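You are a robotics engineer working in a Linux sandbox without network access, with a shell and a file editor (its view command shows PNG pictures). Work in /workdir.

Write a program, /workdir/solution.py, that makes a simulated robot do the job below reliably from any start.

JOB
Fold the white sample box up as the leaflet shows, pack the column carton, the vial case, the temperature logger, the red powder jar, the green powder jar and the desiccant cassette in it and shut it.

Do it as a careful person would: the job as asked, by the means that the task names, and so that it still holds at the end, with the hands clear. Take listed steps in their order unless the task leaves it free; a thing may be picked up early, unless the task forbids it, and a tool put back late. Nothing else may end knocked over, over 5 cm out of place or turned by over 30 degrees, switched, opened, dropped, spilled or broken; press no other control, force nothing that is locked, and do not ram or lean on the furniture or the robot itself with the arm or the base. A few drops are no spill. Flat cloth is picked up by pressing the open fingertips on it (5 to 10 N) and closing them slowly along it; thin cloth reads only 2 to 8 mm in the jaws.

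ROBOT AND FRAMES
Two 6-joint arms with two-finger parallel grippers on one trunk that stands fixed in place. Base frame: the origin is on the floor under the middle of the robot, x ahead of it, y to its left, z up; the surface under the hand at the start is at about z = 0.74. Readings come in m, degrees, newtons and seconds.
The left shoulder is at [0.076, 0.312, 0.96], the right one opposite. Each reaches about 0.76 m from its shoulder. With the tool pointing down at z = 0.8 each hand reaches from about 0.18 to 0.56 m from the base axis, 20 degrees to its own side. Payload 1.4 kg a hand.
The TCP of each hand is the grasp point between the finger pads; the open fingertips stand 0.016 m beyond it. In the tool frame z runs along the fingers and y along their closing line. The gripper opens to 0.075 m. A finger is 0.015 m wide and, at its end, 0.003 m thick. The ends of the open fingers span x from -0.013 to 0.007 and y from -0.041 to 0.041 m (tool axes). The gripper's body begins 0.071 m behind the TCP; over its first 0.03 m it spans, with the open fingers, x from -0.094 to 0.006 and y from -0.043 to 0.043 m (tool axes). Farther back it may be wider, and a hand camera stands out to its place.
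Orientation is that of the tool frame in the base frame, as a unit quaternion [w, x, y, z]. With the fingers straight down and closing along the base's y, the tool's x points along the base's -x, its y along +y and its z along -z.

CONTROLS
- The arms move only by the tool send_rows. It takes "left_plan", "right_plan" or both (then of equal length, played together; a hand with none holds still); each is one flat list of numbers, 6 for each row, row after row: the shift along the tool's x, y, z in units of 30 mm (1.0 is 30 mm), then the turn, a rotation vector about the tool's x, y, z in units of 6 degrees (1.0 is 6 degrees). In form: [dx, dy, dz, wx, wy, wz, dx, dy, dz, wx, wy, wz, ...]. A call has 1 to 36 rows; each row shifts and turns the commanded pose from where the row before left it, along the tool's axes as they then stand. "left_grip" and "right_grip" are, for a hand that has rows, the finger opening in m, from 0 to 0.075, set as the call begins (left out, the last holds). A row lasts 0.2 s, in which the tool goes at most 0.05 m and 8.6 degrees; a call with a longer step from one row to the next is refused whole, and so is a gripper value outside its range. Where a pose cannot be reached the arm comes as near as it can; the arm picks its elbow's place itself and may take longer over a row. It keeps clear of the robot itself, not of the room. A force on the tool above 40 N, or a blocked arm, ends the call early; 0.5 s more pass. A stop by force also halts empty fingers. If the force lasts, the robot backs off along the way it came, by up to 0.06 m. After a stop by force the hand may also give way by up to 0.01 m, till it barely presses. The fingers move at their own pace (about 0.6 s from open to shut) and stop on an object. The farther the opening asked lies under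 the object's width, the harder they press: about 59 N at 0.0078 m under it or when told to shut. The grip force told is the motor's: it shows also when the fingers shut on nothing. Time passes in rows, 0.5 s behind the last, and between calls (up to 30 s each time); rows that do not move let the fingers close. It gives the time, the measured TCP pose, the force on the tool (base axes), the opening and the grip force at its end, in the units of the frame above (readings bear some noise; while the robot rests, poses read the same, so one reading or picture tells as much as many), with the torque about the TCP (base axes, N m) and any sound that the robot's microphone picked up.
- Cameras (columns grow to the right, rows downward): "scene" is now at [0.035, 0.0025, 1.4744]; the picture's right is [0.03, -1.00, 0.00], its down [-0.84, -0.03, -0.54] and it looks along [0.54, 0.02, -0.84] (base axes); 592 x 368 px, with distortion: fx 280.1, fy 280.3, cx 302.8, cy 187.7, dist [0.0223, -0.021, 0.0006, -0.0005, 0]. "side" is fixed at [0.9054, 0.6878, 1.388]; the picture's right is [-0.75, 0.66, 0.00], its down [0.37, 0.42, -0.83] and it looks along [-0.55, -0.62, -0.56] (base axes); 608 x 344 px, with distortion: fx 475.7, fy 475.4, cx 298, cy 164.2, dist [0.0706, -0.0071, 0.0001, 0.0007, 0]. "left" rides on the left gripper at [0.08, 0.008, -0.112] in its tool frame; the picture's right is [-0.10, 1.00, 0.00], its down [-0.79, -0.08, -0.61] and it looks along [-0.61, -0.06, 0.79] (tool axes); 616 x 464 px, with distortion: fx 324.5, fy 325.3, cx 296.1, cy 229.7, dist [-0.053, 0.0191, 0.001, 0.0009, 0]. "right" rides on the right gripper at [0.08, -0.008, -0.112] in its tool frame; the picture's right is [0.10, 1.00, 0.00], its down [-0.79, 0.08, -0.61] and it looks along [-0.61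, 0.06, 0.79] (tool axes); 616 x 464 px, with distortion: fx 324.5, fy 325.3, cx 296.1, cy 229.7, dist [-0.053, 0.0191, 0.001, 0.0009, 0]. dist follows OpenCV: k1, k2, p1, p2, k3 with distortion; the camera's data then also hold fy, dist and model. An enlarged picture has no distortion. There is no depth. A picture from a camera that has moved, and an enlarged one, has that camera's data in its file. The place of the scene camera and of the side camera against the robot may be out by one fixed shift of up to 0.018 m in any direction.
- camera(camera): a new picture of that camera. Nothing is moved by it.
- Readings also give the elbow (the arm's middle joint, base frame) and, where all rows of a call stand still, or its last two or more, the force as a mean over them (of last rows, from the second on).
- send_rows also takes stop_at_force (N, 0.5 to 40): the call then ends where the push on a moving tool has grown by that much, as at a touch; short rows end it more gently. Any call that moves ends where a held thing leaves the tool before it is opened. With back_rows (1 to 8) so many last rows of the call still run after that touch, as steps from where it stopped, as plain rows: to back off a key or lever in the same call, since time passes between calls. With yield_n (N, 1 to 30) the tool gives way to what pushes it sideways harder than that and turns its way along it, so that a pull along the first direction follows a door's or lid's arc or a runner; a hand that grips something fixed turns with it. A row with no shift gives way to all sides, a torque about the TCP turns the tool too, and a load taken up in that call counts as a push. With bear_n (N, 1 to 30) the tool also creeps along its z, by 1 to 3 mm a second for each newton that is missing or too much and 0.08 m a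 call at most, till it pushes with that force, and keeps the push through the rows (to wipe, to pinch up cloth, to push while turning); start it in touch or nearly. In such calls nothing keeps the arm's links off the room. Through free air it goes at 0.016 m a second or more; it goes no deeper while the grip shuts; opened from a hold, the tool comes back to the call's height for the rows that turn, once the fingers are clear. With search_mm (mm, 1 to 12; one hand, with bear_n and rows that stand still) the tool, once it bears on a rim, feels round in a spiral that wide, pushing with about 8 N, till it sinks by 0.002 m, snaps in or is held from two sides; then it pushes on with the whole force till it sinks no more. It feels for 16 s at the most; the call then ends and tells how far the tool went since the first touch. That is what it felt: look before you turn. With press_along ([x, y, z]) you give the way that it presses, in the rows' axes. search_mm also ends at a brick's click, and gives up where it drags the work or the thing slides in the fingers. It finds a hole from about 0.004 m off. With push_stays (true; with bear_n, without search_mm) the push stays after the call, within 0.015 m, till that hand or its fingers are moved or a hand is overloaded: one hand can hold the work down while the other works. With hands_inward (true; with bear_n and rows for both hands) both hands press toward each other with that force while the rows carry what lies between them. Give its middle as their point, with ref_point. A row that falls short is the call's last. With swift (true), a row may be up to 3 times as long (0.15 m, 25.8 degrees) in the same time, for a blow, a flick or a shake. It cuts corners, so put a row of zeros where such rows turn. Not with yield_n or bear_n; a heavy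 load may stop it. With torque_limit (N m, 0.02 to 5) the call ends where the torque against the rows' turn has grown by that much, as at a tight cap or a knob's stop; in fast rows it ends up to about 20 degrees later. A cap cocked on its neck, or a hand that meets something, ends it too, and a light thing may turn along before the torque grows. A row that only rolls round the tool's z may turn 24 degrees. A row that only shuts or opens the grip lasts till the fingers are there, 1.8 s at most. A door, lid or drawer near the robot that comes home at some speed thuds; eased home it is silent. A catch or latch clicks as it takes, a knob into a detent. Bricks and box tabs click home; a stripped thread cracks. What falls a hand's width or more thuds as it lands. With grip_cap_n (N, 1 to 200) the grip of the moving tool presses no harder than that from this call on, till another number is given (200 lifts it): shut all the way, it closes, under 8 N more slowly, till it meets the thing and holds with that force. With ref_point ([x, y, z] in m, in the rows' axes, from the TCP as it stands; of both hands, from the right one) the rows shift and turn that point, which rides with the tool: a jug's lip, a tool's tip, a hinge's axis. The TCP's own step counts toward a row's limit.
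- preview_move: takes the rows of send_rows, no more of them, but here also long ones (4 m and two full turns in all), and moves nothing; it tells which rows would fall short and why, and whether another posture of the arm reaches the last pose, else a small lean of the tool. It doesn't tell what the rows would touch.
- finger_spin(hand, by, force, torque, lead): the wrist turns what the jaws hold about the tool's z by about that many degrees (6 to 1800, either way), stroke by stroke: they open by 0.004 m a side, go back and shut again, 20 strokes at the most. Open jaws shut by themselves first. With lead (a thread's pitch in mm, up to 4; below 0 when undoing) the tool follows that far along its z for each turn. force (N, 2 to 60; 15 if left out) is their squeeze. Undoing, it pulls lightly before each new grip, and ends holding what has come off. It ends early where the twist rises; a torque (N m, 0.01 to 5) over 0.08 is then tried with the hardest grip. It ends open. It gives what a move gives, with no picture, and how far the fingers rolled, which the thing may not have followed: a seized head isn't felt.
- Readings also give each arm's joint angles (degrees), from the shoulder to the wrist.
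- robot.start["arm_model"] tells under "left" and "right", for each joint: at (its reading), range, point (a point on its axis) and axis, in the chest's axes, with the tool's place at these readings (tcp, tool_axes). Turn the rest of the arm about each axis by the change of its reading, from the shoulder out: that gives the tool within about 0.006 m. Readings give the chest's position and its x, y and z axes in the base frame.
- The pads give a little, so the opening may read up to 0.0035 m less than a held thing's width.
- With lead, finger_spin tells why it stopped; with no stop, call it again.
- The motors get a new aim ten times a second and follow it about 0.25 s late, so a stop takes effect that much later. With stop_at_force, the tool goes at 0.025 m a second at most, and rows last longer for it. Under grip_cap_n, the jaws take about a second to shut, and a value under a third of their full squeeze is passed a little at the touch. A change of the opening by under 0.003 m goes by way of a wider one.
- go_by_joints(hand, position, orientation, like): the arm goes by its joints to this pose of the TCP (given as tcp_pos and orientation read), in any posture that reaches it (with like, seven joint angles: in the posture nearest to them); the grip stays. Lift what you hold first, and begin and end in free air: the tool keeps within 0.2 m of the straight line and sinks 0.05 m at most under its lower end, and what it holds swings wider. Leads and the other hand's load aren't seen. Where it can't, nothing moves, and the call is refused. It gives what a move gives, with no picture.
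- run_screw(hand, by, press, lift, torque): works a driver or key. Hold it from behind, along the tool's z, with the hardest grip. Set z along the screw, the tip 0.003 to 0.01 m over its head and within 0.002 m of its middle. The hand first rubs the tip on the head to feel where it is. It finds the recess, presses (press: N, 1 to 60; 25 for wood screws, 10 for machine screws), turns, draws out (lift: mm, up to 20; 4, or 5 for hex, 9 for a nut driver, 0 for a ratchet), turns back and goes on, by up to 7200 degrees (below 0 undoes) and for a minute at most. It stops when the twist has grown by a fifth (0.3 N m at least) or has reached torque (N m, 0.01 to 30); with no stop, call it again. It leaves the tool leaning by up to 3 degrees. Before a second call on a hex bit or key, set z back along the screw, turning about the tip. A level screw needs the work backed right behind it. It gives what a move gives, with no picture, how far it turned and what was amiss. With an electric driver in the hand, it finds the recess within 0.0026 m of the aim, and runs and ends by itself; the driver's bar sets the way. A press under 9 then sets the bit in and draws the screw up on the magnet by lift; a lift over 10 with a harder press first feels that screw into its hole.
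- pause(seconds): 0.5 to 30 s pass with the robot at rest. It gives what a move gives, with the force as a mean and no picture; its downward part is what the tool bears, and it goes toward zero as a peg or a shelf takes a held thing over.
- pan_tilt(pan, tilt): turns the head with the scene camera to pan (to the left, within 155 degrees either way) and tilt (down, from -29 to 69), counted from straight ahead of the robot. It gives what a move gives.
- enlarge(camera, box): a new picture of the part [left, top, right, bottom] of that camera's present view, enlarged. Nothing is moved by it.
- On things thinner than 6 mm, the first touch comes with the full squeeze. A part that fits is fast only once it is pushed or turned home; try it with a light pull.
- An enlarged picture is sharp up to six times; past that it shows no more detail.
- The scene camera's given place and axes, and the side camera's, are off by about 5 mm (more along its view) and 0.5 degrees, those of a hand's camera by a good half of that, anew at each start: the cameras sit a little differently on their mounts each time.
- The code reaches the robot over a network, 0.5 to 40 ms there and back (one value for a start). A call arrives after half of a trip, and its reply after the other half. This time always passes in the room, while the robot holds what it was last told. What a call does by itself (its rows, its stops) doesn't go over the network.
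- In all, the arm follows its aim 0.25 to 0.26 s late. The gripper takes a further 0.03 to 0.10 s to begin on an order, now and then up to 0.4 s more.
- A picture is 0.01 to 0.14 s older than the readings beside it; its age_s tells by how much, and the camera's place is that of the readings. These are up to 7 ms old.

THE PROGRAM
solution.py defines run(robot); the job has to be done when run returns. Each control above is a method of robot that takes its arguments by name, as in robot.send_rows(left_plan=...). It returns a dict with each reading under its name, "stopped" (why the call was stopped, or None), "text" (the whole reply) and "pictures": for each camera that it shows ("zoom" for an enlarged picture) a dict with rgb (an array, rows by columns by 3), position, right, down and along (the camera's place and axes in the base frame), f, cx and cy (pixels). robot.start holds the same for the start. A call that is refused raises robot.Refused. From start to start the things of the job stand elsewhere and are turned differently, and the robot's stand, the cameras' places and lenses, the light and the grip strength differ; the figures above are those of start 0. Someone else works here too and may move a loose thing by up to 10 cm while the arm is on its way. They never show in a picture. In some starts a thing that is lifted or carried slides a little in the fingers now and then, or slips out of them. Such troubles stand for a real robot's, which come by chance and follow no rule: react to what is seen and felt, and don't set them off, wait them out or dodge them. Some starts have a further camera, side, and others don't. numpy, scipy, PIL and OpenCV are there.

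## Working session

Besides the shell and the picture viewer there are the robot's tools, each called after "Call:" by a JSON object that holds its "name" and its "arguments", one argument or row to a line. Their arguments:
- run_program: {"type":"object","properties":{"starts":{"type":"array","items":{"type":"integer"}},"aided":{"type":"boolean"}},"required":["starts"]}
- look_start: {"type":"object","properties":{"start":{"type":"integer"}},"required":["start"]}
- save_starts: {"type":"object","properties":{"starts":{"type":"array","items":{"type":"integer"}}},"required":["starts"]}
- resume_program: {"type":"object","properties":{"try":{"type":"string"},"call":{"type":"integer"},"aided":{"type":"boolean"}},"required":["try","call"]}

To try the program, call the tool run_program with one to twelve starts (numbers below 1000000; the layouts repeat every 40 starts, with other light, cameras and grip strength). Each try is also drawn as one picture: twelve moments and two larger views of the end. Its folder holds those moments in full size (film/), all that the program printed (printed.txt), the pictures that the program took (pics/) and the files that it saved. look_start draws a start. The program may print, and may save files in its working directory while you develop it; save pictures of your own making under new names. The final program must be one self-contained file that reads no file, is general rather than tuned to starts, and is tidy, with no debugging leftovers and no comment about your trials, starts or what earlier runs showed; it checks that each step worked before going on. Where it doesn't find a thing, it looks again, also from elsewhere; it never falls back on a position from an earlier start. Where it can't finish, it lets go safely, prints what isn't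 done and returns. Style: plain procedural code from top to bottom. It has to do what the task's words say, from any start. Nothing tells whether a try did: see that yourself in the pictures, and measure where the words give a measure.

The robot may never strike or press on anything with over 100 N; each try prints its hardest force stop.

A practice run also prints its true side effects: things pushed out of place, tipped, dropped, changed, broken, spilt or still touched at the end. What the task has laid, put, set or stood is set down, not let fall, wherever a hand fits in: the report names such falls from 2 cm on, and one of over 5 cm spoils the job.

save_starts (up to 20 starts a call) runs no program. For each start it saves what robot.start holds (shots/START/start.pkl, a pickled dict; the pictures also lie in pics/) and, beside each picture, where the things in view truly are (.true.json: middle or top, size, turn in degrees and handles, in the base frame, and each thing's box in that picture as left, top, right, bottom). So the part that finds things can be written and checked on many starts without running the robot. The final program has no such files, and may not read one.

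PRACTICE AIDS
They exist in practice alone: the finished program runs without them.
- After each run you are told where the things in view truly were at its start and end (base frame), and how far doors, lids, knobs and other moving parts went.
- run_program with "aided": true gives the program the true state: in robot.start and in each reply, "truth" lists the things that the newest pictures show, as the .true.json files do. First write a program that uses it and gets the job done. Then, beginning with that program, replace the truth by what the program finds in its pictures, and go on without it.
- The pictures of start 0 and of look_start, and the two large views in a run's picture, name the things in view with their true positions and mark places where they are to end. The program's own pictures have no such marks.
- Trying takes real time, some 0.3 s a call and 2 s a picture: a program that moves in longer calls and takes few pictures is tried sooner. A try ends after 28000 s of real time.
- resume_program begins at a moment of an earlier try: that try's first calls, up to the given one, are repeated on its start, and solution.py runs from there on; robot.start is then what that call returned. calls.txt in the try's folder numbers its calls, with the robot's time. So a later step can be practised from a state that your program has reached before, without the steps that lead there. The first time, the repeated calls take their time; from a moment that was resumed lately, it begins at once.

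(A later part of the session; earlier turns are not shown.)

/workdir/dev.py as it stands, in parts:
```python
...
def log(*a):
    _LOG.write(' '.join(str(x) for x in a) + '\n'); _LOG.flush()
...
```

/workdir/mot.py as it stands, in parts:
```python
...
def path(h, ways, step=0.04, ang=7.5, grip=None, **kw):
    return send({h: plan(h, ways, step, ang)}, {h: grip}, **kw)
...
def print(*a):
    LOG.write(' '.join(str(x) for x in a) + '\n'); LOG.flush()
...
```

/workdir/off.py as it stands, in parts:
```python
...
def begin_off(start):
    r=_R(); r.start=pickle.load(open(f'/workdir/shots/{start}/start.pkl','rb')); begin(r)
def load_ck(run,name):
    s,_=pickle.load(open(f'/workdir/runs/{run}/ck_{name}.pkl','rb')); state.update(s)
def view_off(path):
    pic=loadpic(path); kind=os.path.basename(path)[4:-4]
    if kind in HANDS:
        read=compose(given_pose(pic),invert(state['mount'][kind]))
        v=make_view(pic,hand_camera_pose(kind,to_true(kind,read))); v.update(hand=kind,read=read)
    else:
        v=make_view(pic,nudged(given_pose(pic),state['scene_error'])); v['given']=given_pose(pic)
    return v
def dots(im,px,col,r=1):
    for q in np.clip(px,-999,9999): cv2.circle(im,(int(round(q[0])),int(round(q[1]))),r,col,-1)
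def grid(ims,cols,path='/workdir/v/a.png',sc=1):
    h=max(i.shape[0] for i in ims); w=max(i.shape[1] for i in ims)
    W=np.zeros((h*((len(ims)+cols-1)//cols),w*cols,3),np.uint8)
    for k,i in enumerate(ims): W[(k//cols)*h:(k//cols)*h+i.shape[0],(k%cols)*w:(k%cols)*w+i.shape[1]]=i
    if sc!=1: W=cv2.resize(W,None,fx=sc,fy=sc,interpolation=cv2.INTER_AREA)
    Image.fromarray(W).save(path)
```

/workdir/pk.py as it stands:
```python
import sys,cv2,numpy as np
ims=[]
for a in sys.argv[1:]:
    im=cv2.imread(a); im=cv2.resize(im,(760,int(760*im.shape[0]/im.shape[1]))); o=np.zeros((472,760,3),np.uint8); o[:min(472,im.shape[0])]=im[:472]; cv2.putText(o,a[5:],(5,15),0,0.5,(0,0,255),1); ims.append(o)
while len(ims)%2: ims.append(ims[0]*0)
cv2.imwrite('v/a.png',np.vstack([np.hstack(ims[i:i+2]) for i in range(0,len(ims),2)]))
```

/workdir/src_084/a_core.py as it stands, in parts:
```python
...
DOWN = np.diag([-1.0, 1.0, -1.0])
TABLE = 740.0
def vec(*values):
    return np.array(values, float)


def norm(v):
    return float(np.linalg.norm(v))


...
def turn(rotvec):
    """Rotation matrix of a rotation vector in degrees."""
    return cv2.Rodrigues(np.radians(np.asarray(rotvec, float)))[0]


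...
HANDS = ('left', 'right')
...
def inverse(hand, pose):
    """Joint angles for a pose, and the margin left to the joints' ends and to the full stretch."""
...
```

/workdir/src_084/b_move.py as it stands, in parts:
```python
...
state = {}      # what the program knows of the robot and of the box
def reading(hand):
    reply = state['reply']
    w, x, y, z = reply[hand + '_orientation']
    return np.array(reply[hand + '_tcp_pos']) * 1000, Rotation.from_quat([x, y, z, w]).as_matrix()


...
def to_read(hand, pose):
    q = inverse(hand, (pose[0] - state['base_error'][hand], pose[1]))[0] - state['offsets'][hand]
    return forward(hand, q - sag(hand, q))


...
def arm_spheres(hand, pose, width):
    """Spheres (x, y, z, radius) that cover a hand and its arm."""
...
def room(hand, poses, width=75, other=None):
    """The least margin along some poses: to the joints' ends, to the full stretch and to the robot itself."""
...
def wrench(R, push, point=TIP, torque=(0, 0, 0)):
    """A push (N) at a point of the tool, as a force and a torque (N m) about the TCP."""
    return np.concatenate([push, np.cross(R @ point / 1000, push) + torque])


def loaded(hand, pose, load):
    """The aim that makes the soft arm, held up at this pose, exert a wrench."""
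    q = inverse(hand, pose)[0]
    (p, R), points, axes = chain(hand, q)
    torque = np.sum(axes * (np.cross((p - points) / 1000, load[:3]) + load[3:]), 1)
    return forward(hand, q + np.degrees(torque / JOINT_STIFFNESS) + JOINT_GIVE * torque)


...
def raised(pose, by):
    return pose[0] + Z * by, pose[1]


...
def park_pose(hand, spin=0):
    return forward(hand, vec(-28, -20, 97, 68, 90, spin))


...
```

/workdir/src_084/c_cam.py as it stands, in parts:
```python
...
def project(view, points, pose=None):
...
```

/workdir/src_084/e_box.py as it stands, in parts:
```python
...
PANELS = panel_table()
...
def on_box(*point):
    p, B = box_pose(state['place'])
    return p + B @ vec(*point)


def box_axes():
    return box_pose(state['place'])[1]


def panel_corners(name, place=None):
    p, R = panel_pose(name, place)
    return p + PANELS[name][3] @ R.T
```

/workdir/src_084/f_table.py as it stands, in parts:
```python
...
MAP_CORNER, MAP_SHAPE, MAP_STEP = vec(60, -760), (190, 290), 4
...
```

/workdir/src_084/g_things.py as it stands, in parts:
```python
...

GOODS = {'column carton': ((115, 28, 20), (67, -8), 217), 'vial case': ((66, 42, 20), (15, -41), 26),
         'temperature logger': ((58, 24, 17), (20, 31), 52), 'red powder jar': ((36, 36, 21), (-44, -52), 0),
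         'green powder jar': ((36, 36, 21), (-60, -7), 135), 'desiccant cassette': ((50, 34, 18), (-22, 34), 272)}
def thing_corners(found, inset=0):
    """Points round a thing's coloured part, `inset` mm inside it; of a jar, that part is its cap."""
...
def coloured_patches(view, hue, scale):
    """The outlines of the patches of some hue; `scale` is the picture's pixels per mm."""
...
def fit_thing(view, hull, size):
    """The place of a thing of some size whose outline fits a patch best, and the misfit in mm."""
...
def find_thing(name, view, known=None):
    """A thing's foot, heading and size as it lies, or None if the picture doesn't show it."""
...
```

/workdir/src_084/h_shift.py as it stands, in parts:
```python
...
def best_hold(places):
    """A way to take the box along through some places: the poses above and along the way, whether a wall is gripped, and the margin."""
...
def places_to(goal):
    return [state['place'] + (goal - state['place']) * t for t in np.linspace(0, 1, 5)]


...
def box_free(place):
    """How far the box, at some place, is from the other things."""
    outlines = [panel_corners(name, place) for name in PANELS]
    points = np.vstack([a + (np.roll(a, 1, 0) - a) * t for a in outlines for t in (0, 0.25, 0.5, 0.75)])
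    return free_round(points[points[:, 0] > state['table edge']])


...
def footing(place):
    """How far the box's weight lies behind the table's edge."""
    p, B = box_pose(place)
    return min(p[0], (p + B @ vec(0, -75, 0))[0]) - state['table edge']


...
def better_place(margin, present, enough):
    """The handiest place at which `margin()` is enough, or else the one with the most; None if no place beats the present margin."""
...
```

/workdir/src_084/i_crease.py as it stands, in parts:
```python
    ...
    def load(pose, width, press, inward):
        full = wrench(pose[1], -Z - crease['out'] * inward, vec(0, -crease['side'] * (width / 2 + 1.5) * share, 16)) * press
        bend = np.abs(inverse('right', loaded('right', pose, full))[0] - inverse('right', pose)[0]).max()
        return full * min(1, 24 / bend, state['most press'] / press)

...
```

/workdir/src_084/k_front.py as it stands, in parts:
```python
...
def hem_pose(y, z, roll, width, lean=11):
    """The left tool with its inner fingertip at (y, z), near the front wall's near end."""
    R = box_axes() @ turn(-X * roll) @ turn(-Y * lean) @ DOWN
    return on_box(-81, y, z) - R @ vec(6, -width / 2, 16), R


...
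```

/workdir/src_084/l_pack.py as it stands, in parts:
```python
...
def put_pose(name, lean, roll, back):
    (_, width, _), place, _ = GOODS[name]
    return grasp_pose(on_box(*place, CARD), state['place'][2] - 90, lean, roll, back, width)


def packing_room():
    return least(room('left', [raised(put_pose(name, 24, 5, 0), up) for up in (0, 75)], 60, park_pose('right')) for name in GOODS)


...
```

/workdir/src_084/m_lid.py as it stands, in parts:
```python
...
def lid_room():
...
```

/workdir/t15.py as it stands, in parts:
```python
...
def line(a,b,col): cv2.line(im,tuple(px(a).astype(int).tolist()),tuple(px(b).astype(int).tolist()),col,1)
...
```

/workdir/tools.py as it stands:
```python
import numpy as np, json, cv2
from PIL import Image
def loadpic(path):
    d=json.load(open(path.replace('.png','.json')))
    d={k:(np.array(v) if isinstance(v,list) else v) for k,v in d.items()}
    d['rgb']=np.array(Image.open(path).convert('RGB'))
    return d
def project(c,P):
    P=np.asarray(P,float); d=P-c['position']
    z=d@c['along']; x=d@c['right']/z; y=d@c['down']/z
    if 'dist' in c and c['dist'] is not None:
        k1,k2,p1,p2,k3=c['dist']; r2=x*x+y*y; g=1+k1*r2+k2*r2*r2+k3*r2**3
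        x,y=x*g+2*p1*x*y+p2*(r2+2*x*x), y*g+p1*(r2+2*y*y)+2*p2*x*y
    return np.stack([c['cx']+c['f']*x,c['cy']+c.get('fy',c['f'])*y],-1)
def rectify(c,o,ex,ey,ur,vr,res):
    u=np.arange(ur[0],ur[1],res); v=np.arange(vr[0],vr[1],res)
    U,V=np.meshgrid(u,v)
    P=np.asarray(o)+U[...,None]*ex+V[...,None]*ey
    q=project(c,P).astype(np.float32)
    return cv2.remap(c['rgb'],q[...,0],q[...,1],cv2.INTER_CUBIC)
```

```bash
cd /workdir
cat > t21.py <<'E'
from off import *
import sys
begin_off(17)
def spotted(*a): pass
ims=[]
for f in ['084_start13/looks/t0758des','084_start13/looks/t0760des','084_start15/looks/t0614des','084_start15/looks/t0674des']:
    L=pickle.load(open('runs/%s.pkl'%f,'rb')); v=L['view']; name=L['name']; state['place']=L['place']; state['table edge']=100
    t=[x for x in L['truth'] if x['name']==name][0]; print(t['size'] if 'size' in t else t, t['centre'], t['foot_top_z'])
    (length, width, height), _, hue = GOODS[name]
    scale = v['f'][0] * max(-v['pose'][1][2, 2], 0.6) / (v['pose'][0][2] - TABLE - height)
    im=v['rgb'].copy(); K=4
    T=dict(foot=vec(t['centre'][0],t['centre'][1],t['foot_top_z'][0])*1000,heading=t['yaw'],size=(length,width,height))
    c=project(v,T['foot']); r=int(60*scale); x0,y0=int(c[0])-r,int(c[1])-r
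    M=np.array([[380/(2*r),0,-x0*380/(2*r)],[0,380/(2*r),-y0*380/(2*r)]]); im=cv2.warpAffine(im,M,(380,380),flags=cv2.INTER_CUBIC)
    for h in coloured_patches(v,hue,scale):
        cv2.polylines(im,[(h@M[:,:2].T+M[:,2]).astype(np.int32)],True,(0,255,0))
        for size in ((length,width,height),(length,height,width)): print('  ',size,fit_thing(v,h,size))
    dots(im,project(v,thing_corners(T))@M[:,:2].T+M[:,2],(255,0,0),2); ims.append(im)
grid(ims,4)
E
python3 t21.py; ls runs/08[234]*/looks/t*.pkl | wc -l
```

```text
[0.05, 0.034, 0.018] [0.227, 0.066, 0.753] [0.744, 0.762]
   (50, 34, 18) ({'foot': array([217.1,  80.2, 743. ]), 'heading': np.float64(-100.43821667804865), 'size': (50, 34, 18)}, np.float64(4.912726041443467))
   (50, 18, 34) ({'foot': array([214. ,  78.9, 743. ]), 'heading': np.float64(-98.54363106988237), 'size': (50, 18, 34)}, np.float64(4.463154225662351))
   (50, 34, 18) ({'foot': array([212.8,  52.4, 743. ]), 'heading': np.float64(-97.68889397430813), 'size': (50, 34, 18)}, np.float64(5.435898265428399))
   (50, 18, 34) ({'foot': array([209.9,  50.2, 743. ]), 'heading': np.float64(-95.13783128846151), 'size': (50, 18, 34)}, np.float64(5.420964794338145))
   (50, 34, 18) ({'foot': array([229.5,  71.7, 743. ]), 'heading': np.float64(-113.76110067051052), 'size': (50, 34, 18)}, np.float64(4.452462770427978))
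   (50, 18, 34) ({'foot': array([226.9,  70.7, 743. ]), 'heading': np.float64(79.3837754725429), 'size': (50, 18, 34)}, np.float64(2.4317263092172277))
   (50, 34, 18) ({'foot': array([241.2,  63.9, 743. ]), 'heading': np.float64(-112.62767339922203), 'size': (50, 34, 18)}, np.float64(4.764750615461319))
   (50, 18, 34) ({'foot': array([238.1,  62.9, 743. ]), 'heading': np.float64(-102.62164094276915), 'size': (50, 18, 34)}, np.float64(2.3976750980390023))
[0.05, 0.034, 0.018] [0.227, 0.066, 0.753] [0.744, 0.762]
   (50, 34, 18) ({'foot': array([225.5,  65.2, 743. ]), 'heading': np.float64(-101.24274411683), 'size': (50, 34, 18)}, np.float64(0.2269110279885495))
   (50, 18, 34) ({'foot': array([227.6,  71. , 743. ]), 'heading': np.float64(-85.08587545011164), 'size': (50, 18, 34)}, np.float64(3.6488991008517746))
[0.05, 0.034, 0.018] [0.383, 0.061, 0.753] [0.744, 0.762]
   (50, 34, 18) ({'foot': array([371.7,  63.8, 743. ]), 'heading': np.float64(-112.2904452424444), 'size': (50, 34, 18)}, np.float64(5.064071442234012))
   (50, 18, 34) ({'foot': array([367.2,  62.8, 743. ]), 'heading': np.float64(89.2688556845599), 'size': (50, 18, 34)}, np.float64(3.1493421318427535))
   (50, 34, 18) ({'foot': array([402.6,  74.2, 743. ]), 'heading': np.float64(-96.5171434549095), 'size': (50, 34, 18)}, np.float64(6.037545725586875))
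   (50, 18, 34) ({'foot': array([398.2,  73.4, 743. ]), 'heading': np.float64(-96.00782464052443), 'size': (50, 18, 34)}, np.float64(5.969870265928286))
   (50, 34, 18) ({'foot': array([391.2,  60.1, 743. ]), 'heading': np.float64(-101.86174359825404), 'size': (50, 34, 18)}, np.float64(3.7721580192031396))
   (50, 18, 34) ({'foot': array([385.4,  59. , 743. ]), 'heading': np.float64(-88.55707386034545), 'size': (50, 18, 34)}, np.float64(2.4304026953941333))
   (50, 34, 18) ({'foot': array([400.2,  56.3, 743. ]), 'heading': np.float64(-96.62518455313571), 'size': (50, 34, 18)}, np.float64(5.618619595014812))
   (50, 18, 34) ({'foot': array([396.1,  55.8, 743. ]), 'heading': np.float64(-95.53614042077714), 'size': (50, 18, 34)}, np.float64(5.481847106537708))
[0.05, 0.034, 0.018] [0.383, 0.061, 0.753] [0.744, 0.762]
   (50, 34, 18) ({'foot': array([371.7,  64.1, 743. ]), 'heading': np.float64(67.53157577732853), 'size': (50, 34, 18)}, np.float64(4.8765144258172))
   (50, 18, 34) ({'foot': array([367.3,  63. , 743. ]), 'heading': np.float64(-90.72998090186539), 'size': (50, 18, 34)}, np.float64(3.1254394636790384))
   (50, 34, 18) ({'foot': array([390.1,  59.5, 743. ]), 'heading': np.float64(79.71977424670933), 'size': (50, 34, 18)}, np.float64(3.6360196859945035))
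   (50, 18, 34) ({'foot': array([385.2,  58.3, 743. ]), 'heading': np.float64(86.90504047185405), 'size': (50, 18, 34)}, np.float64(2.6960738987686215))
   (50, 34, 18) ({'foot': array([401.1,  63.5, 743. ]), 'heading': np.float64(-100.2251976800033), 'size': (50, 34, 18)}, np.float64(4.395249396001287))
   (50, 18, 34) ({'foot': array([396.8,  62.5, 743. ]), 'heading': np.float64(-94.97733840525012), 'size': (50, 18, 34)}, np.float64(3.821919421299969))
111
```

View /workdir/v/a.png

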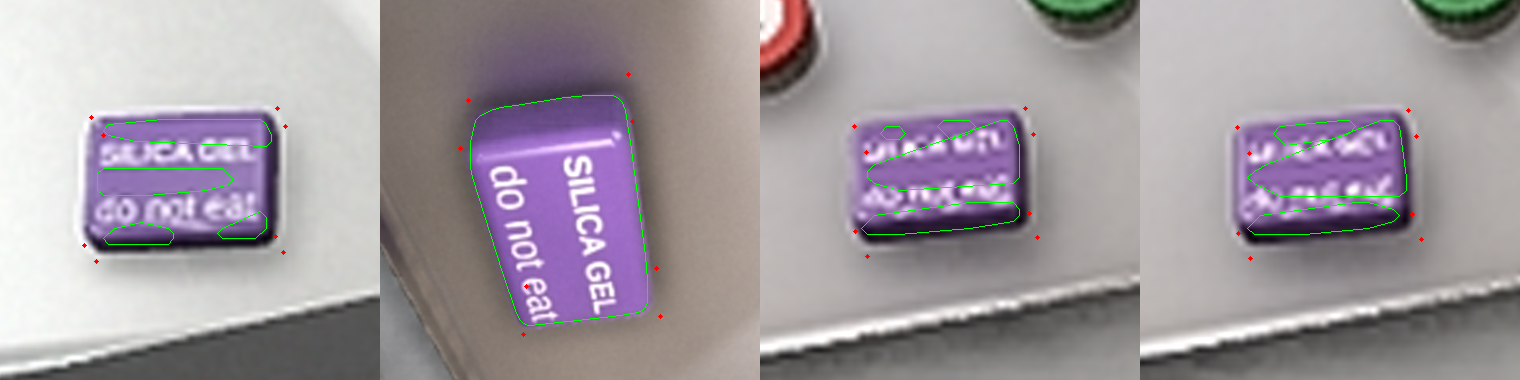

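```bash
cd /workdir; cat > t22.py <<'E'
from off import *
import sys,time,re
from multiprocessing import Pool
begin_off(17)
last={}
def spotted(name,view,best): last['m']=best[0]
def job(s):
    d='runs/084_start%d'%s
    load_ck('084_start%d'%s,glob.glob(d+'/ck_s6_*')[0].split('ck_')[1][:-4])
    n0=int(re.search(r's6_(\d+)',glob.glob(d+'/ck_s6_*')[0])[1])
    P=sorted(glob.glob(d+'/pics/*_left.png')+glob.glob(d+'/pics/*_zoom.png'),key=lambda f:int(os.path.basename(f).split('_')[0]))
    num=lambda f:int(os.path.basename(f).split('_')[0])
    lefts=[f for f in P if 'left' in f and num(f)>100]
    out=[]; t=time.time()
    T={}
    for f in sorted(glob.glob(d+'/looks/t*.pkl'))[::-1]:
        for x in pickle.load(open(f,'rb'))['truth']:
            if x['name'] in GOODS: T.setdefault(x['name'],[]).append((vec(*x['centre'][:2])*1000,x['yaw']))
    for f in lefts[:7]:
        z=[g for g in P if 'zoom' in g and num(g)<num(f)][-1]
        v=view_off(z); row=[]
        for name in GOODS:
            last.clear(); r=find_thing(name,v)
            if r is None: row.append(name[:3]+':NONE'); continue
            e=min([norm(r['foot'][:2]-p) for p,y in T.get(name,[])]+[99])
            if r['size']!=GOODS[name][0] or last.get('m',0)>1.3 or 5<e<30: row.append('%s:%.1f e%.0f%s'%(name[:3],last.get('m',0),e,' SIDE'*(r['size']!=GOODS[name][0])))
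        out.append(' '.join(row))
    for f in sorted(glob.glob(d+'/looks/t*.pkl')):
        L=pickle.load(open(f,'rb'))
        if 'hand' not in L['view']: continue
        name=L['name']; r=find_thing(name,L['view']); x=[x for x in L['truth'] if x['name']==name]
        if r is None: out.append('H '+name[:3]+':NONE')
        elif x:
            e=norm(r['foot'][:2]-vec(*x[0]['centre'][:2])*1000)
            if r['size']!=GOODS[name][0] or last.get('m',0)>1.5 or e>5: out.append('H %s:%.1f e%.0f%s'%(name[:3],last.get('m',0),e,' SIDE'*(r['size']!=GOODS[name][0])))
    return '%d (%.0fs) '%(s,time.time()-t)+' | '.join(out)
with Pool(6) as p:
    for r in p.map(job,[0,2,4,10,12,13,14,15,16,18,19]): print(r)
E
nproc; OMP_NUM_THREADS=1 python3 t22.py
```

```text
2multiprocessing.pool.RemoteTraceback: 
"""
Traceback (most recent call last):
  File "/workdir/t22.py", line 23, in job
    last.clear(); r=find_thing(name,v)
                    ~~~~~~~~~~^^^^^^^^
  File "/workdir/src/g_things.py", line 72, in find_thing
    spotted(name, view, best)
    ^^^^^^^
NameError: name 'spotted' is not defined. Did you mean: 'sorted'?
"""

The above exception was the direct cause of the following exception:

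Traceback (most recent call last):
  File "/workdir/t22.py", line 38, in <module>
    for r in p.map(job,[0,2,4,10,12,13,14,15,16,18,19]): print(r)
             ~~~~~^^^^^^^^^^^^^^^^^^^^^^^^^^^^^^^^^^^^^
NameError: name 'spotted' is not defined
```

```bash
cd /workdir; sed -n '583,621p' runs/084_start15/calls.txt | tr '\n' ';'; ls runs/084_start15/film; cat runs/084_start15/printed.txt | head; cat src/j_ears.py
```

```text
583 1198.9 s send_rows;584 1199.8 s send_rows;585 1200.8 s send_rows;586 1203.5 s send_rows;587 1204.8 s send_rows;588 1205.7 s send_rows;589 1208.0 s send_rows;590 1209.5 s send_rows;591 1210.4 s send_rows;592 1212.6 s send_rows;593 1213.5 s send_rows;594 1214.6 s send_rows;595 1216.1 s send_rows;596 1220.3 s send_rows;597 1220.3 s enlarge;598 1220.7 s enlarge;599 1225.2 s send_rows;600 1225.2 s camera;601 1227.3 s send_rows;602 1228.2 s send_rows;603 1231.1 s send_rows;604 1232.2 s send_rows;605 1233.3 s send_rows;606 1235.8 s send_rows;607 1237.4 s send_rows;608 1238.9 s send_rows;609 1240.2 s send_rows;610 1241.9 s send_rows;611 1246.4 s send_rows;612 1246.4 s enlarge;613 1246.8 s enlarge;614 1252.1 s send_rows;615 1252.1 s camera;616 1254.2 s send_rows;617 1255.7 s send_rows;618 1260.2 s send_rows;619 1260.2 s enlarge;620 1260.6 s enlarge;621 1264.9 s send_rows;00_0s.png
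01_45s.png
02_96s.png
03_153s.png
04_237s.png
05_368s.png
06_576s.png
07_713s.png
08_879s.png
09_1085s.png
10_1334s.png
11_1621s.png
DONE


# ---------------------------------------------------------------- the ears

EARS = ('near', 'front'), ('near', 'back'), ('far', 'back'), ('far', 'front')


def ear_name(ear):
    return '%s %s ear' % ear


def ear_pose(ear, way, angle, height=26, lead=0):
    """The tool astride an ear that is turned by `angle`. `way` tells whether the fingers' straight edge faces the ear's end or its crease;
    `lead` turns the tool further than the ear."""
    name, wall = ear_name(ear), ear[0] + ' wall'
    p, R = panel_pose(name, angles={name: angle, wall: 85})
    out, up = PANELS[name][2], X * SIDES[ear[0]]
    axes = panel_pose(name, angles={name: angle + lead, wall: 85})[1] @ np.array([way * out, np.cross(-up, way * out), -up]).T
    return p + R @ (up * (101.5 + height) + out * (83.1 + 41 + way * 9) + Z * CARD / 2) - axes @ TIP, axes


def ear_foot(ear):
    """The spot under the ear's wall on which the hand bears down."""
    return on_box(SIDES[ear[0]] * 101.5, 15 if ear[1] == 'front' else -15, 0)


def ear_room(ear, way, lead):
    start = state['angles'][ear_name(ear)]
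    poses = ear_pose(ear, way, start, 85, lead), ear_pose(ear, way, 150), ear_pose(ear, way, 70), ear_pose(ear, way, start, 26, lead)
    support = on_table(ear_foot(ear)) - 14
    return support if support < -15 else min(support, room('right', poses, 10))


def best_ear_grip(ear):
    return first_fit([(way, lead) for lead in (0, 12, 24) for way in (-1, 1)], lambda grip: ear_room(ear, *grip), 8)


def turn_ear(ear):
    """Clamp an ear and turn it far round its crease, bearing down through it so that the box stays put."""
    start = state['angles'][ear_name(ear)]
    foot = ear_foot(ear)
    way, lead = best_ear_grip(ear)

    def turn_to(angles, press, **options):
        poses = [ear_pose(ear, way, angle) for angle in angles]
        return glide('right', poses, [wrench(R, -Z * press, R.T @ (foot - p)) for p, R in poses], step=10, swivel=7.5, **options)

    if (swing('right', ear_pose(ear, way, start, 85, lead), grip=40, grip_cap_n=200)
            and glide('right', [ear_pose(ear, way, start, 26, lead)], step=15, rest=0) and set_grip('right', 0, rows=4, grip_cap_n=55)
            and opening('right') > 1 and turn_to([start + lead], 7) and turn_to(np.linspace(start + lead, 148, 10)[1:], 7, rest=25)):
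        turn_to((130, 110, 90), 5, rest=0)
    p, R = where('right')
    glide('right', [(p, R), (p, R), (p - R[:, 2] * 65, R)], step=12, grip=25, grip_cap_n=200, rest=0)
    regain('right')


def fold_ears():
    for _ in range(3):
        for ear in EARS:
            todo = [other for other in EARS if state['angles'][ear_name(other)] < 78]
            if ear in todo:
                if ear_room(ear, *best_ear_grip(ear)) < 5:
                    make_room(lambda: least(ear_room(other, *best_ear_grip(other)) for other in todo), 5, -np.inf)
                    make_room(lambda: ear_room(ear, *best_ear_grip(ear)), 5)
                turn_ear(ear)
                look(ear_name(ear))
    if min(state['angles'][ear_name(ear)] for ear in EARS) < 68:
        raise Trouble('the ears would not stay in')
```

```bash
cd /workdir; cat > t23.py <<'E'
from off import *
begin_off(17)
def setpark():
  for h in HANDS:
    p,R=park_pose(h); q=Rotation.from_matrix(R).as_quat(); state['reply'][h+'_tcp_pos']=p/1000; state['reply'][h+'_orientation']=np.roll(q,1); state['command'][h]=p,R
load_ck('084_start15','s6_579'); setpark(); print(state['offsets'], state['table edge'], lid_room(), packing_room())
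for nm,g in (('vial case',(26,6,5)),('vial case',(26,0,0)),('red powder jar',(26,0,0)),('red powder jar',(26,6,0)),('red powder jar',(18,6,0))):
  for up in (0,28,68):
    P=raised(put_pose(nm,*g),up); q,m=inverse('left',to_read('left',P)); S=arm_spheres('left',P,60); 
    loc=(S[:,:3]-on_box(0,0,0))@box_axes()
    print(nm,g,up,q.round(),round(m),round(room('left',[P],60)),'cam',loc[9].round(), 'low',(loc[10:,2]-42).min().round(), loc[-1].round())
E
python3 t23.py; python3 pk.py runs/084_start15/film/10_*
```

```text
{'left': array([ 0. , -0.3,  0.3, -3.9,  0.2,  1.6]), 'right': array([-0.2, -0.8,  0.5,  2.6, -0.7,  0.9])} 300.0 -17.79987082153241 -17.79987082153241
vial case (26, 6, 5) 0 [ 60.  86.  14.  57.  91. -12.] 0 -15 cam [ 7. 94. 93.] low 150.0 [  3. -43. 217.]
vial case (26, 6, 5) 28 [ 60.  83.  14.  60.  91. -12.] 0 -18 cam [  6.  96. 121.] low 178.0 [  2. -40. 245.]
vial case (26, 6, 5) 68 [ 60.  78.  14.  64.  91. -12.] 0 -24 cam [  6. 103. 159.] low 189.0 [  2. -34. 283.]
vial case (26, 0, 0) 0 [ 58.  86.  14.  58.  85. -11.] 0 -24 cam [13. 97. 90.] low 148.0 [ 21. -39. 214.]
vial case (26, 0, 0) 28 [ 58.  83.  14.  61.  85. -11.] 0 -26 cam [ 13. 100. 117.] low 175.0 [ 21. -37. 241.]
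vial case (26, 0, 0) 68 [ 58.  79.  14.  65.  85. -11.] 0 -33 cam [ 12. 106. 155.] low 188.0 [ 20. -31. 279.]
red powder jar (26, 0, 0) 0 [64. 86. 14. 58. 88. -6.] 0 -27 cam [-45.  90.  90.] low 148.0 [-42. -47. 214.]
red powder jar (26, 0, 0) 28 [64. 83. 14. 61. 88. -6.] 0 -29 cam [-45.  93. 117.] low 175.0 [-42. -44. 241.]
red powder jar (26, 0, 0) 68 [64. 79. 14. 65. 88. -6.] 0 -35 cam [-45.  99. 154.] low 188.0 [-43. -38. 278.]
red powder jar (26, 6, 0) 0 [66. 86. 14. 57. 94. -7.] 0 -25 cam [-52.  89.  92.] low 149.0 [-61. -48. 216.]
red powder jar (26, 6, 0) 28 [66. 83. 14. 60. 94. -7.] 0 -28 cam [-52.  92. 119.] low 176.0 [-61. -45. 243.]
red powder jar (26, 6, 0) 68 [66. 79. 14. 64. 94. -7.] 0 -34 cam [-52.  98. 156.] low 189.0 [-62. -39. 280.]
red powder jar (18, 6, 0) 0 [66. 85. 14. 66. 95. -6.] 0 -60 cam [-55. 112. 105.] low 149.0 [-63. -41. 208.]
red powder jar (18, 6, 0) 28 [66. 83. 14. 69. 95. -6.] 0 -63 cam [-55. 115. 130.] low 174.0 [-63. -38. 234.]
red powder jar (18, 6, 0) 68 [66. 79. 14. 73. 95. -6.] 0 -69 cam [-55. 121. 165.] low 189.0 [-63. -32. 269.]
```

```bash
cd /workdir; cat > t24.py <<'E'
from off import *
import time
begin_off(17)
def setpark():
  for h in HANDS:
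    p,R=park_pose(h); q=Rotation.from_matrix(R).as_quat(); state['reply'][h+'_tcp_pos']=p/1000; state['reply'][h+'_orientation']=np.roll(q,1); state['command'][h]=p,R
for ck in ('s5_560','s7_675'):
  load_ck('084_start15',ck); setpark(); now=state['place']; print(now,lid_room(),box_free(now),footing(now))
  t=time.time(); print(better_place(lid_room,lid_room(),15),time.time()-t)
  for g in ((368,-172,8),(368,-144,0),(380,-172,0),(380,-144,0),(392,-172,8)):
    g=vec(*g); way=places_to(g); state['place']=g; m=lid_room(); state['place']=now
    print('  ',g,round(m),[round(box_free(p)) for p in way],round(best_hold(way)[2]),footing(g))
load_ck('084_start15','s4_425'); print(state['place'])
im=cv2.cvtColor(np.clip(state['free']*4,0,255).astype(np.uint8),cv2.COLOR_GRAY2RGB); im=cv2.resize(im,None,fx=4,fy=4)
for ck,col in (('s4_425',(0,0,255)),('s5_560',(255,0,0))):
  load_ck('084_start15',ck)
  for n in PANELS: cv2.polylines(im,[((panel_corners(n)[:,:2]-MAP_CORNER))[:,::-1].astype(np.int32)],True,col)
cv2.line(im,(0,int(state['table edge']-60)),(1200,int(state['table edge']-60)),(0,255,0))
grid([im[::-1,::-1]],1)
E
python3 t24.py
```

```text
[ 342.5 -198.2   21.7] -15.79060098650973 26.111364 42.5
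None 2.482919692993164
   [ 368. -172.    8.] -15 [26, 24, 22, 20, 19] 16 68.0
   [ 368. -144.    0.] -15 [26, 19, 14, 9, 1] 32 68.0
   [ 380. -172.    0.] -33 [26, 26, 27, 29, 25] 32 80.0
   [ 380. -144.    0.] -23 [26, 19, 14, 9, 0] 32 80.0
   [ 392. -172.    8.] -31 [26, 24, 22, 20, 19] 18 92.0
[ 344.2 -200.8   21.5] -18.920186090867674 28.658209 44.25
[ 368. -172.    8.] 2.4686851501464844
   [ 368. -172.    8.] -15 [29, 26, 23, 21, 19] 16 68.0
   [ 368. -144.    0.] -15 [29, 21, 15, 9, 1] 32 68.0
   [ 380. -172.    0.] -33 [29, 28, 28, 30, 25] 32 80.0
   [ 380. -144.    0.] -23 [29, 21, 15, 9, 0] 32 80.0
   [ 392. -172.    8.] -31 [29, 26, 23, 21, 19] 18 92.0
[ 388.2 -202.8   -7.4]
```

View /workdir/v/a.png

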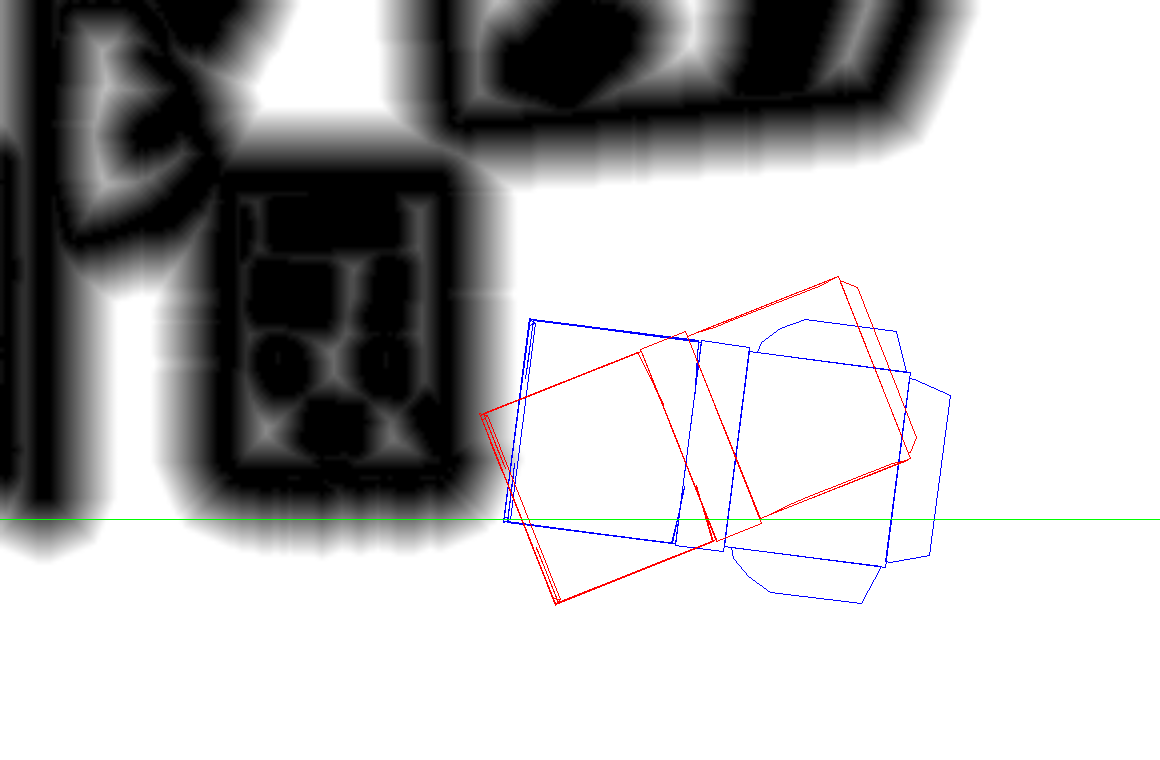

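```bash
cd /workdir; cat > t25.py <<'E'
from off import *
begin_off(17)
def top(z,spin=-65,lx=6,ly=8,x=84):
    R = box_axes() @ turn(X * lx) @ turn(Y * ly) @ turn(Z * spin) @ DOWN
    return on_box(x, 83, z) - R @ vec(-3, 0, 16), R
def gap(T,L,F):
    a=arm_spheres('right',to_read('right',loaded('right',T,wrench(T[1],-Z*F))),0); b=arm_spheres('left',to_read('left',L),9)
    D=cdist(a[:,:3],b[:,:3])-a[:,3:]-b[:,3]; i,j=np.unravel_index(D.argmin(),D.shape); return '%.0f(%d,%d)'%(D.min(),i,j)
for s,ck,pl,z in ((13,'front409',(386,-196,-8),16),(13,'front461',(378,-199,-8),10),(10,'front323',(383,-230,-9),4),(19,'front314',(372,-240,-8),19),(15,'front384',(383,-200,-8),17),(18,'front353',(348,-226,-16),7)):
    load_ck('084_start%d'%s,ck); state['place']=vec(*pl); p,R=hem_pose(77,z,-1,8,3); L=(p+box_axes()@X*-5,R)
    print(s,state['offsets']['left'],state['offsets']['right'],[gap(top(53),L,F) for F in (0,10,29)],[gap(raised(top(53),u),L,0) for u in (12,40)], [gap(top(53,*v),L,29) for v in ((-55,6,8),(-75,6,8),(-65,9,11),(-65,3,12))])
E
python3 t25.py; sed -n '436,448p' runs/084_start13/calls.txt | tr '\n' ';'
```

```text
13 [-0.5 -0.1  0.3 -1.4 -1.3 -0.2] [-0.3 -0.8  0.8 -1.1  0.5  2.5] ['39(17,20)', '32(16,20)', '-1(17,23)'] ['35(3,23)', '26(3,23)'] ['-4(17,23)', '0(18,23)', '1(17,23)', '-8(17,23)']
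13 [-0.5 -0.1  0.3 -1.4 -1.3 -0.2] [-0.3 -0.8  0.8 -1.1  0.5  2.5] ['38(3,23)', '36(17,20)', '8(17,23)'] ['33(3,23)', '25(3,23)'] ['6(17,23)', '7(18,23)', '10(17,23)', '2(17,23)']
10 [ 0.5 -0.3  0.6  4.5  0.9 -0.1] [ 0.1 -0.9  0.5 -1.3 -0.  -2.9] ['50(16,20)', '41(16,20)', '11(17,23)'] ['51(3,23)', '44(3,23)'] ['10(17,23)', '12(17,23)', '13(17,23)', '5(16,23)']
19 [ 0.4 -1.   0.6  2.5  1.9  0.1] [-0.3 -0.3  0.3 -3.1 -0.3  1.4] ['43(16,20)', '35(16,20)', '11(17,23)'] ['46(3,23)', '37(3,23)'] ['10(17,23)', '12(17,23)', '13(17,23)', '7(16,23)']
15 [ 0.  -0.3  0.3 -3.9  0.2  1.6] [-0.2 -0.8  0.5  2.6 -0.7  0.9] ['22(8,23)', '25(17,20)', '-5(18,23)'] ['16(3,23)', '7(3,23)'] ['-5(18,23)', '-5(18,23)', '-0(18,23)', '-5(17,23)']
18 [-0.3 -0.7  0.2  0.8 -0.2  0.1] [-0.4 -0.6 -0.5 -5.8 -0.5  1. ] ['44(3,23)', '52(3,23)', '31(9,6)'] ['40(3,23)', '35(3,23)'] ['21(9,6)', '36(18,23)', '39(17,23)', '34(17,23)']
436 851.3 s send_rows;437 851.3 s enlarge;438 854.2 s send_rows;439 856.5 s send_rows;440 858.0 s send_rows;441 859.6 s send_rows;442 861.3 s send_rows;443 862.8 s send_rows;444 863.6 s go_by_joints;445 865.8 s send_rows;446 867.5 s send_rows;447 871.3 s send_rows;448 871.3 s enlarge;
```

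```bash
cd /workdir; cat >> t25.py <<'E'
import re
print()
for s in (0,2,4,12,14,15,16):
    ck=sorted(glob.glob('runs/084_start%d/ck_front*'%s))[-1].split('ck_')[1][:-4]; load_ck('084_start%d'%s,ck)
    t=open('runs/084_start%d/log.txt'%s).read(); m=re.findall(r'goal 0,2 at (-?\d+),(\d+),(\d+)',t)[-1]
    p,R=hem_pose(77,int(m[2]),-1,8,3); L=(p+box_axes()@X*(int(m[0])+81),R)
    p,R=hem_pose(77,int(m[2]),2,8,7); L2=(p+box_axes()@X*(int(m[0])+81),R)
    print(s,state['place'].round(),m,gap(top(53),L,29),gap(top(53),L2,29),[gap(top(53,*v),L,29) for v in ((-65,12,8),(-65,12,4),(-75,12,8),(-65,6,2))],len(re.findall('meet the other',t)))
state['offsets']={h:np.zeros(6) for h in HANDS}
for x in (360,390,420):
  for y in (-240,-200,-160,-100):
    row=[]
    for yaw in (-16,-8,0,8):
        state['place']=vec(x,y,yaw); row.append(gap(top(53),hem_pose(77,12,-1,8,3),29))
    print(x,y,row)
E
python3 t25.py | tail -20
```

```text
0 [ 382. -202.  -16.] ('-88', '79', '16') 10(17,23) 19(17,23) ['17(18,23)', '12(18,23)', '15(18,23)', '4(18,23)'] 0
2 [ 381. -204.   -8.] ('-87', '78', '2') 12(18,23) 22(18,23) ['13(9,6)', '-3(9,6)', '17(18,23)', '-4(9,6)'] 0
4 [ 378. -202.  -16.] ('-90', '78', '7') 22(17,23) 31(17,23) ['28(17,23)', '25(18,23)', '29(18,23)', '18(18,23)'] 0
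12 [ 384. -202.   -9.] ('-89', '79', '6') 11(9,6) 17(9,6) ['5(9,6)', '-11(9,6)', '15(9,6)', '-13(9,6)'] 0
14 [ 393. -200.   -7.] ('-90', '77', '8') 7(18,23) 15(17,23) ['12(18,23)', '5(9,6)', '11(18,23)', '3(18,23)'] 0
15 [ 381. -201.   -8.] ('-86', '78', '17') -4(18,23) 5(18,23) ['2(18,23)', '-6(9,6)', '3(18,23)', '-12(19,23)'] 0
16 [ 381. -205.   -8.] ('-88', '77', '6') 18(18,23) 26(17,23) ['23(18,23)', '7(9,6)', '22(18,23)', '6(9,6)'] 0
360 -240 ['21(9,6)', '21(18,23)', '18(16,20)', '7(16,20)']
360 -200 ['21(9,6)', '20(18,23)', '20(17,23)', '13(16,20)']
360 -160 ['22(9,6)', '18(18,23)', '16(17,23)', '12(17,23)']
360 -100 ['24(18,23)', '15(18,23)', '9(17,23)', '-0(17,23)']
390 -240 ['21(18,23)', '12(17,23)', '7(17,23)', '3(16,20)']
390 -200 ['11(18,23)', '6(17,23)', '-1(17,23)', '-2(17,23)']
390 -160 ['13(18,23)', '6(18,23)', '-4(17,23)', '-10(17,23)']
390 -100 ['17(18,23)', '6(18,23)', '-7(17,23)', '-20(17,23)']
420 -240 ['21(17,23)', '7(17,23)', '-2(17,23)', '-7(16,23)']
420 -200 ['1(18,23)', '-13(17,23)', '-24(17,23)', '-28(17,23)']
420 -160 ['5(18,23)', '-9(17,23)', '-24(17,23)', '-34(17,23)']
420 -100 ['14(18,23)', '4(18,23)', '-12(17,23)', '-29(17,23)']
```

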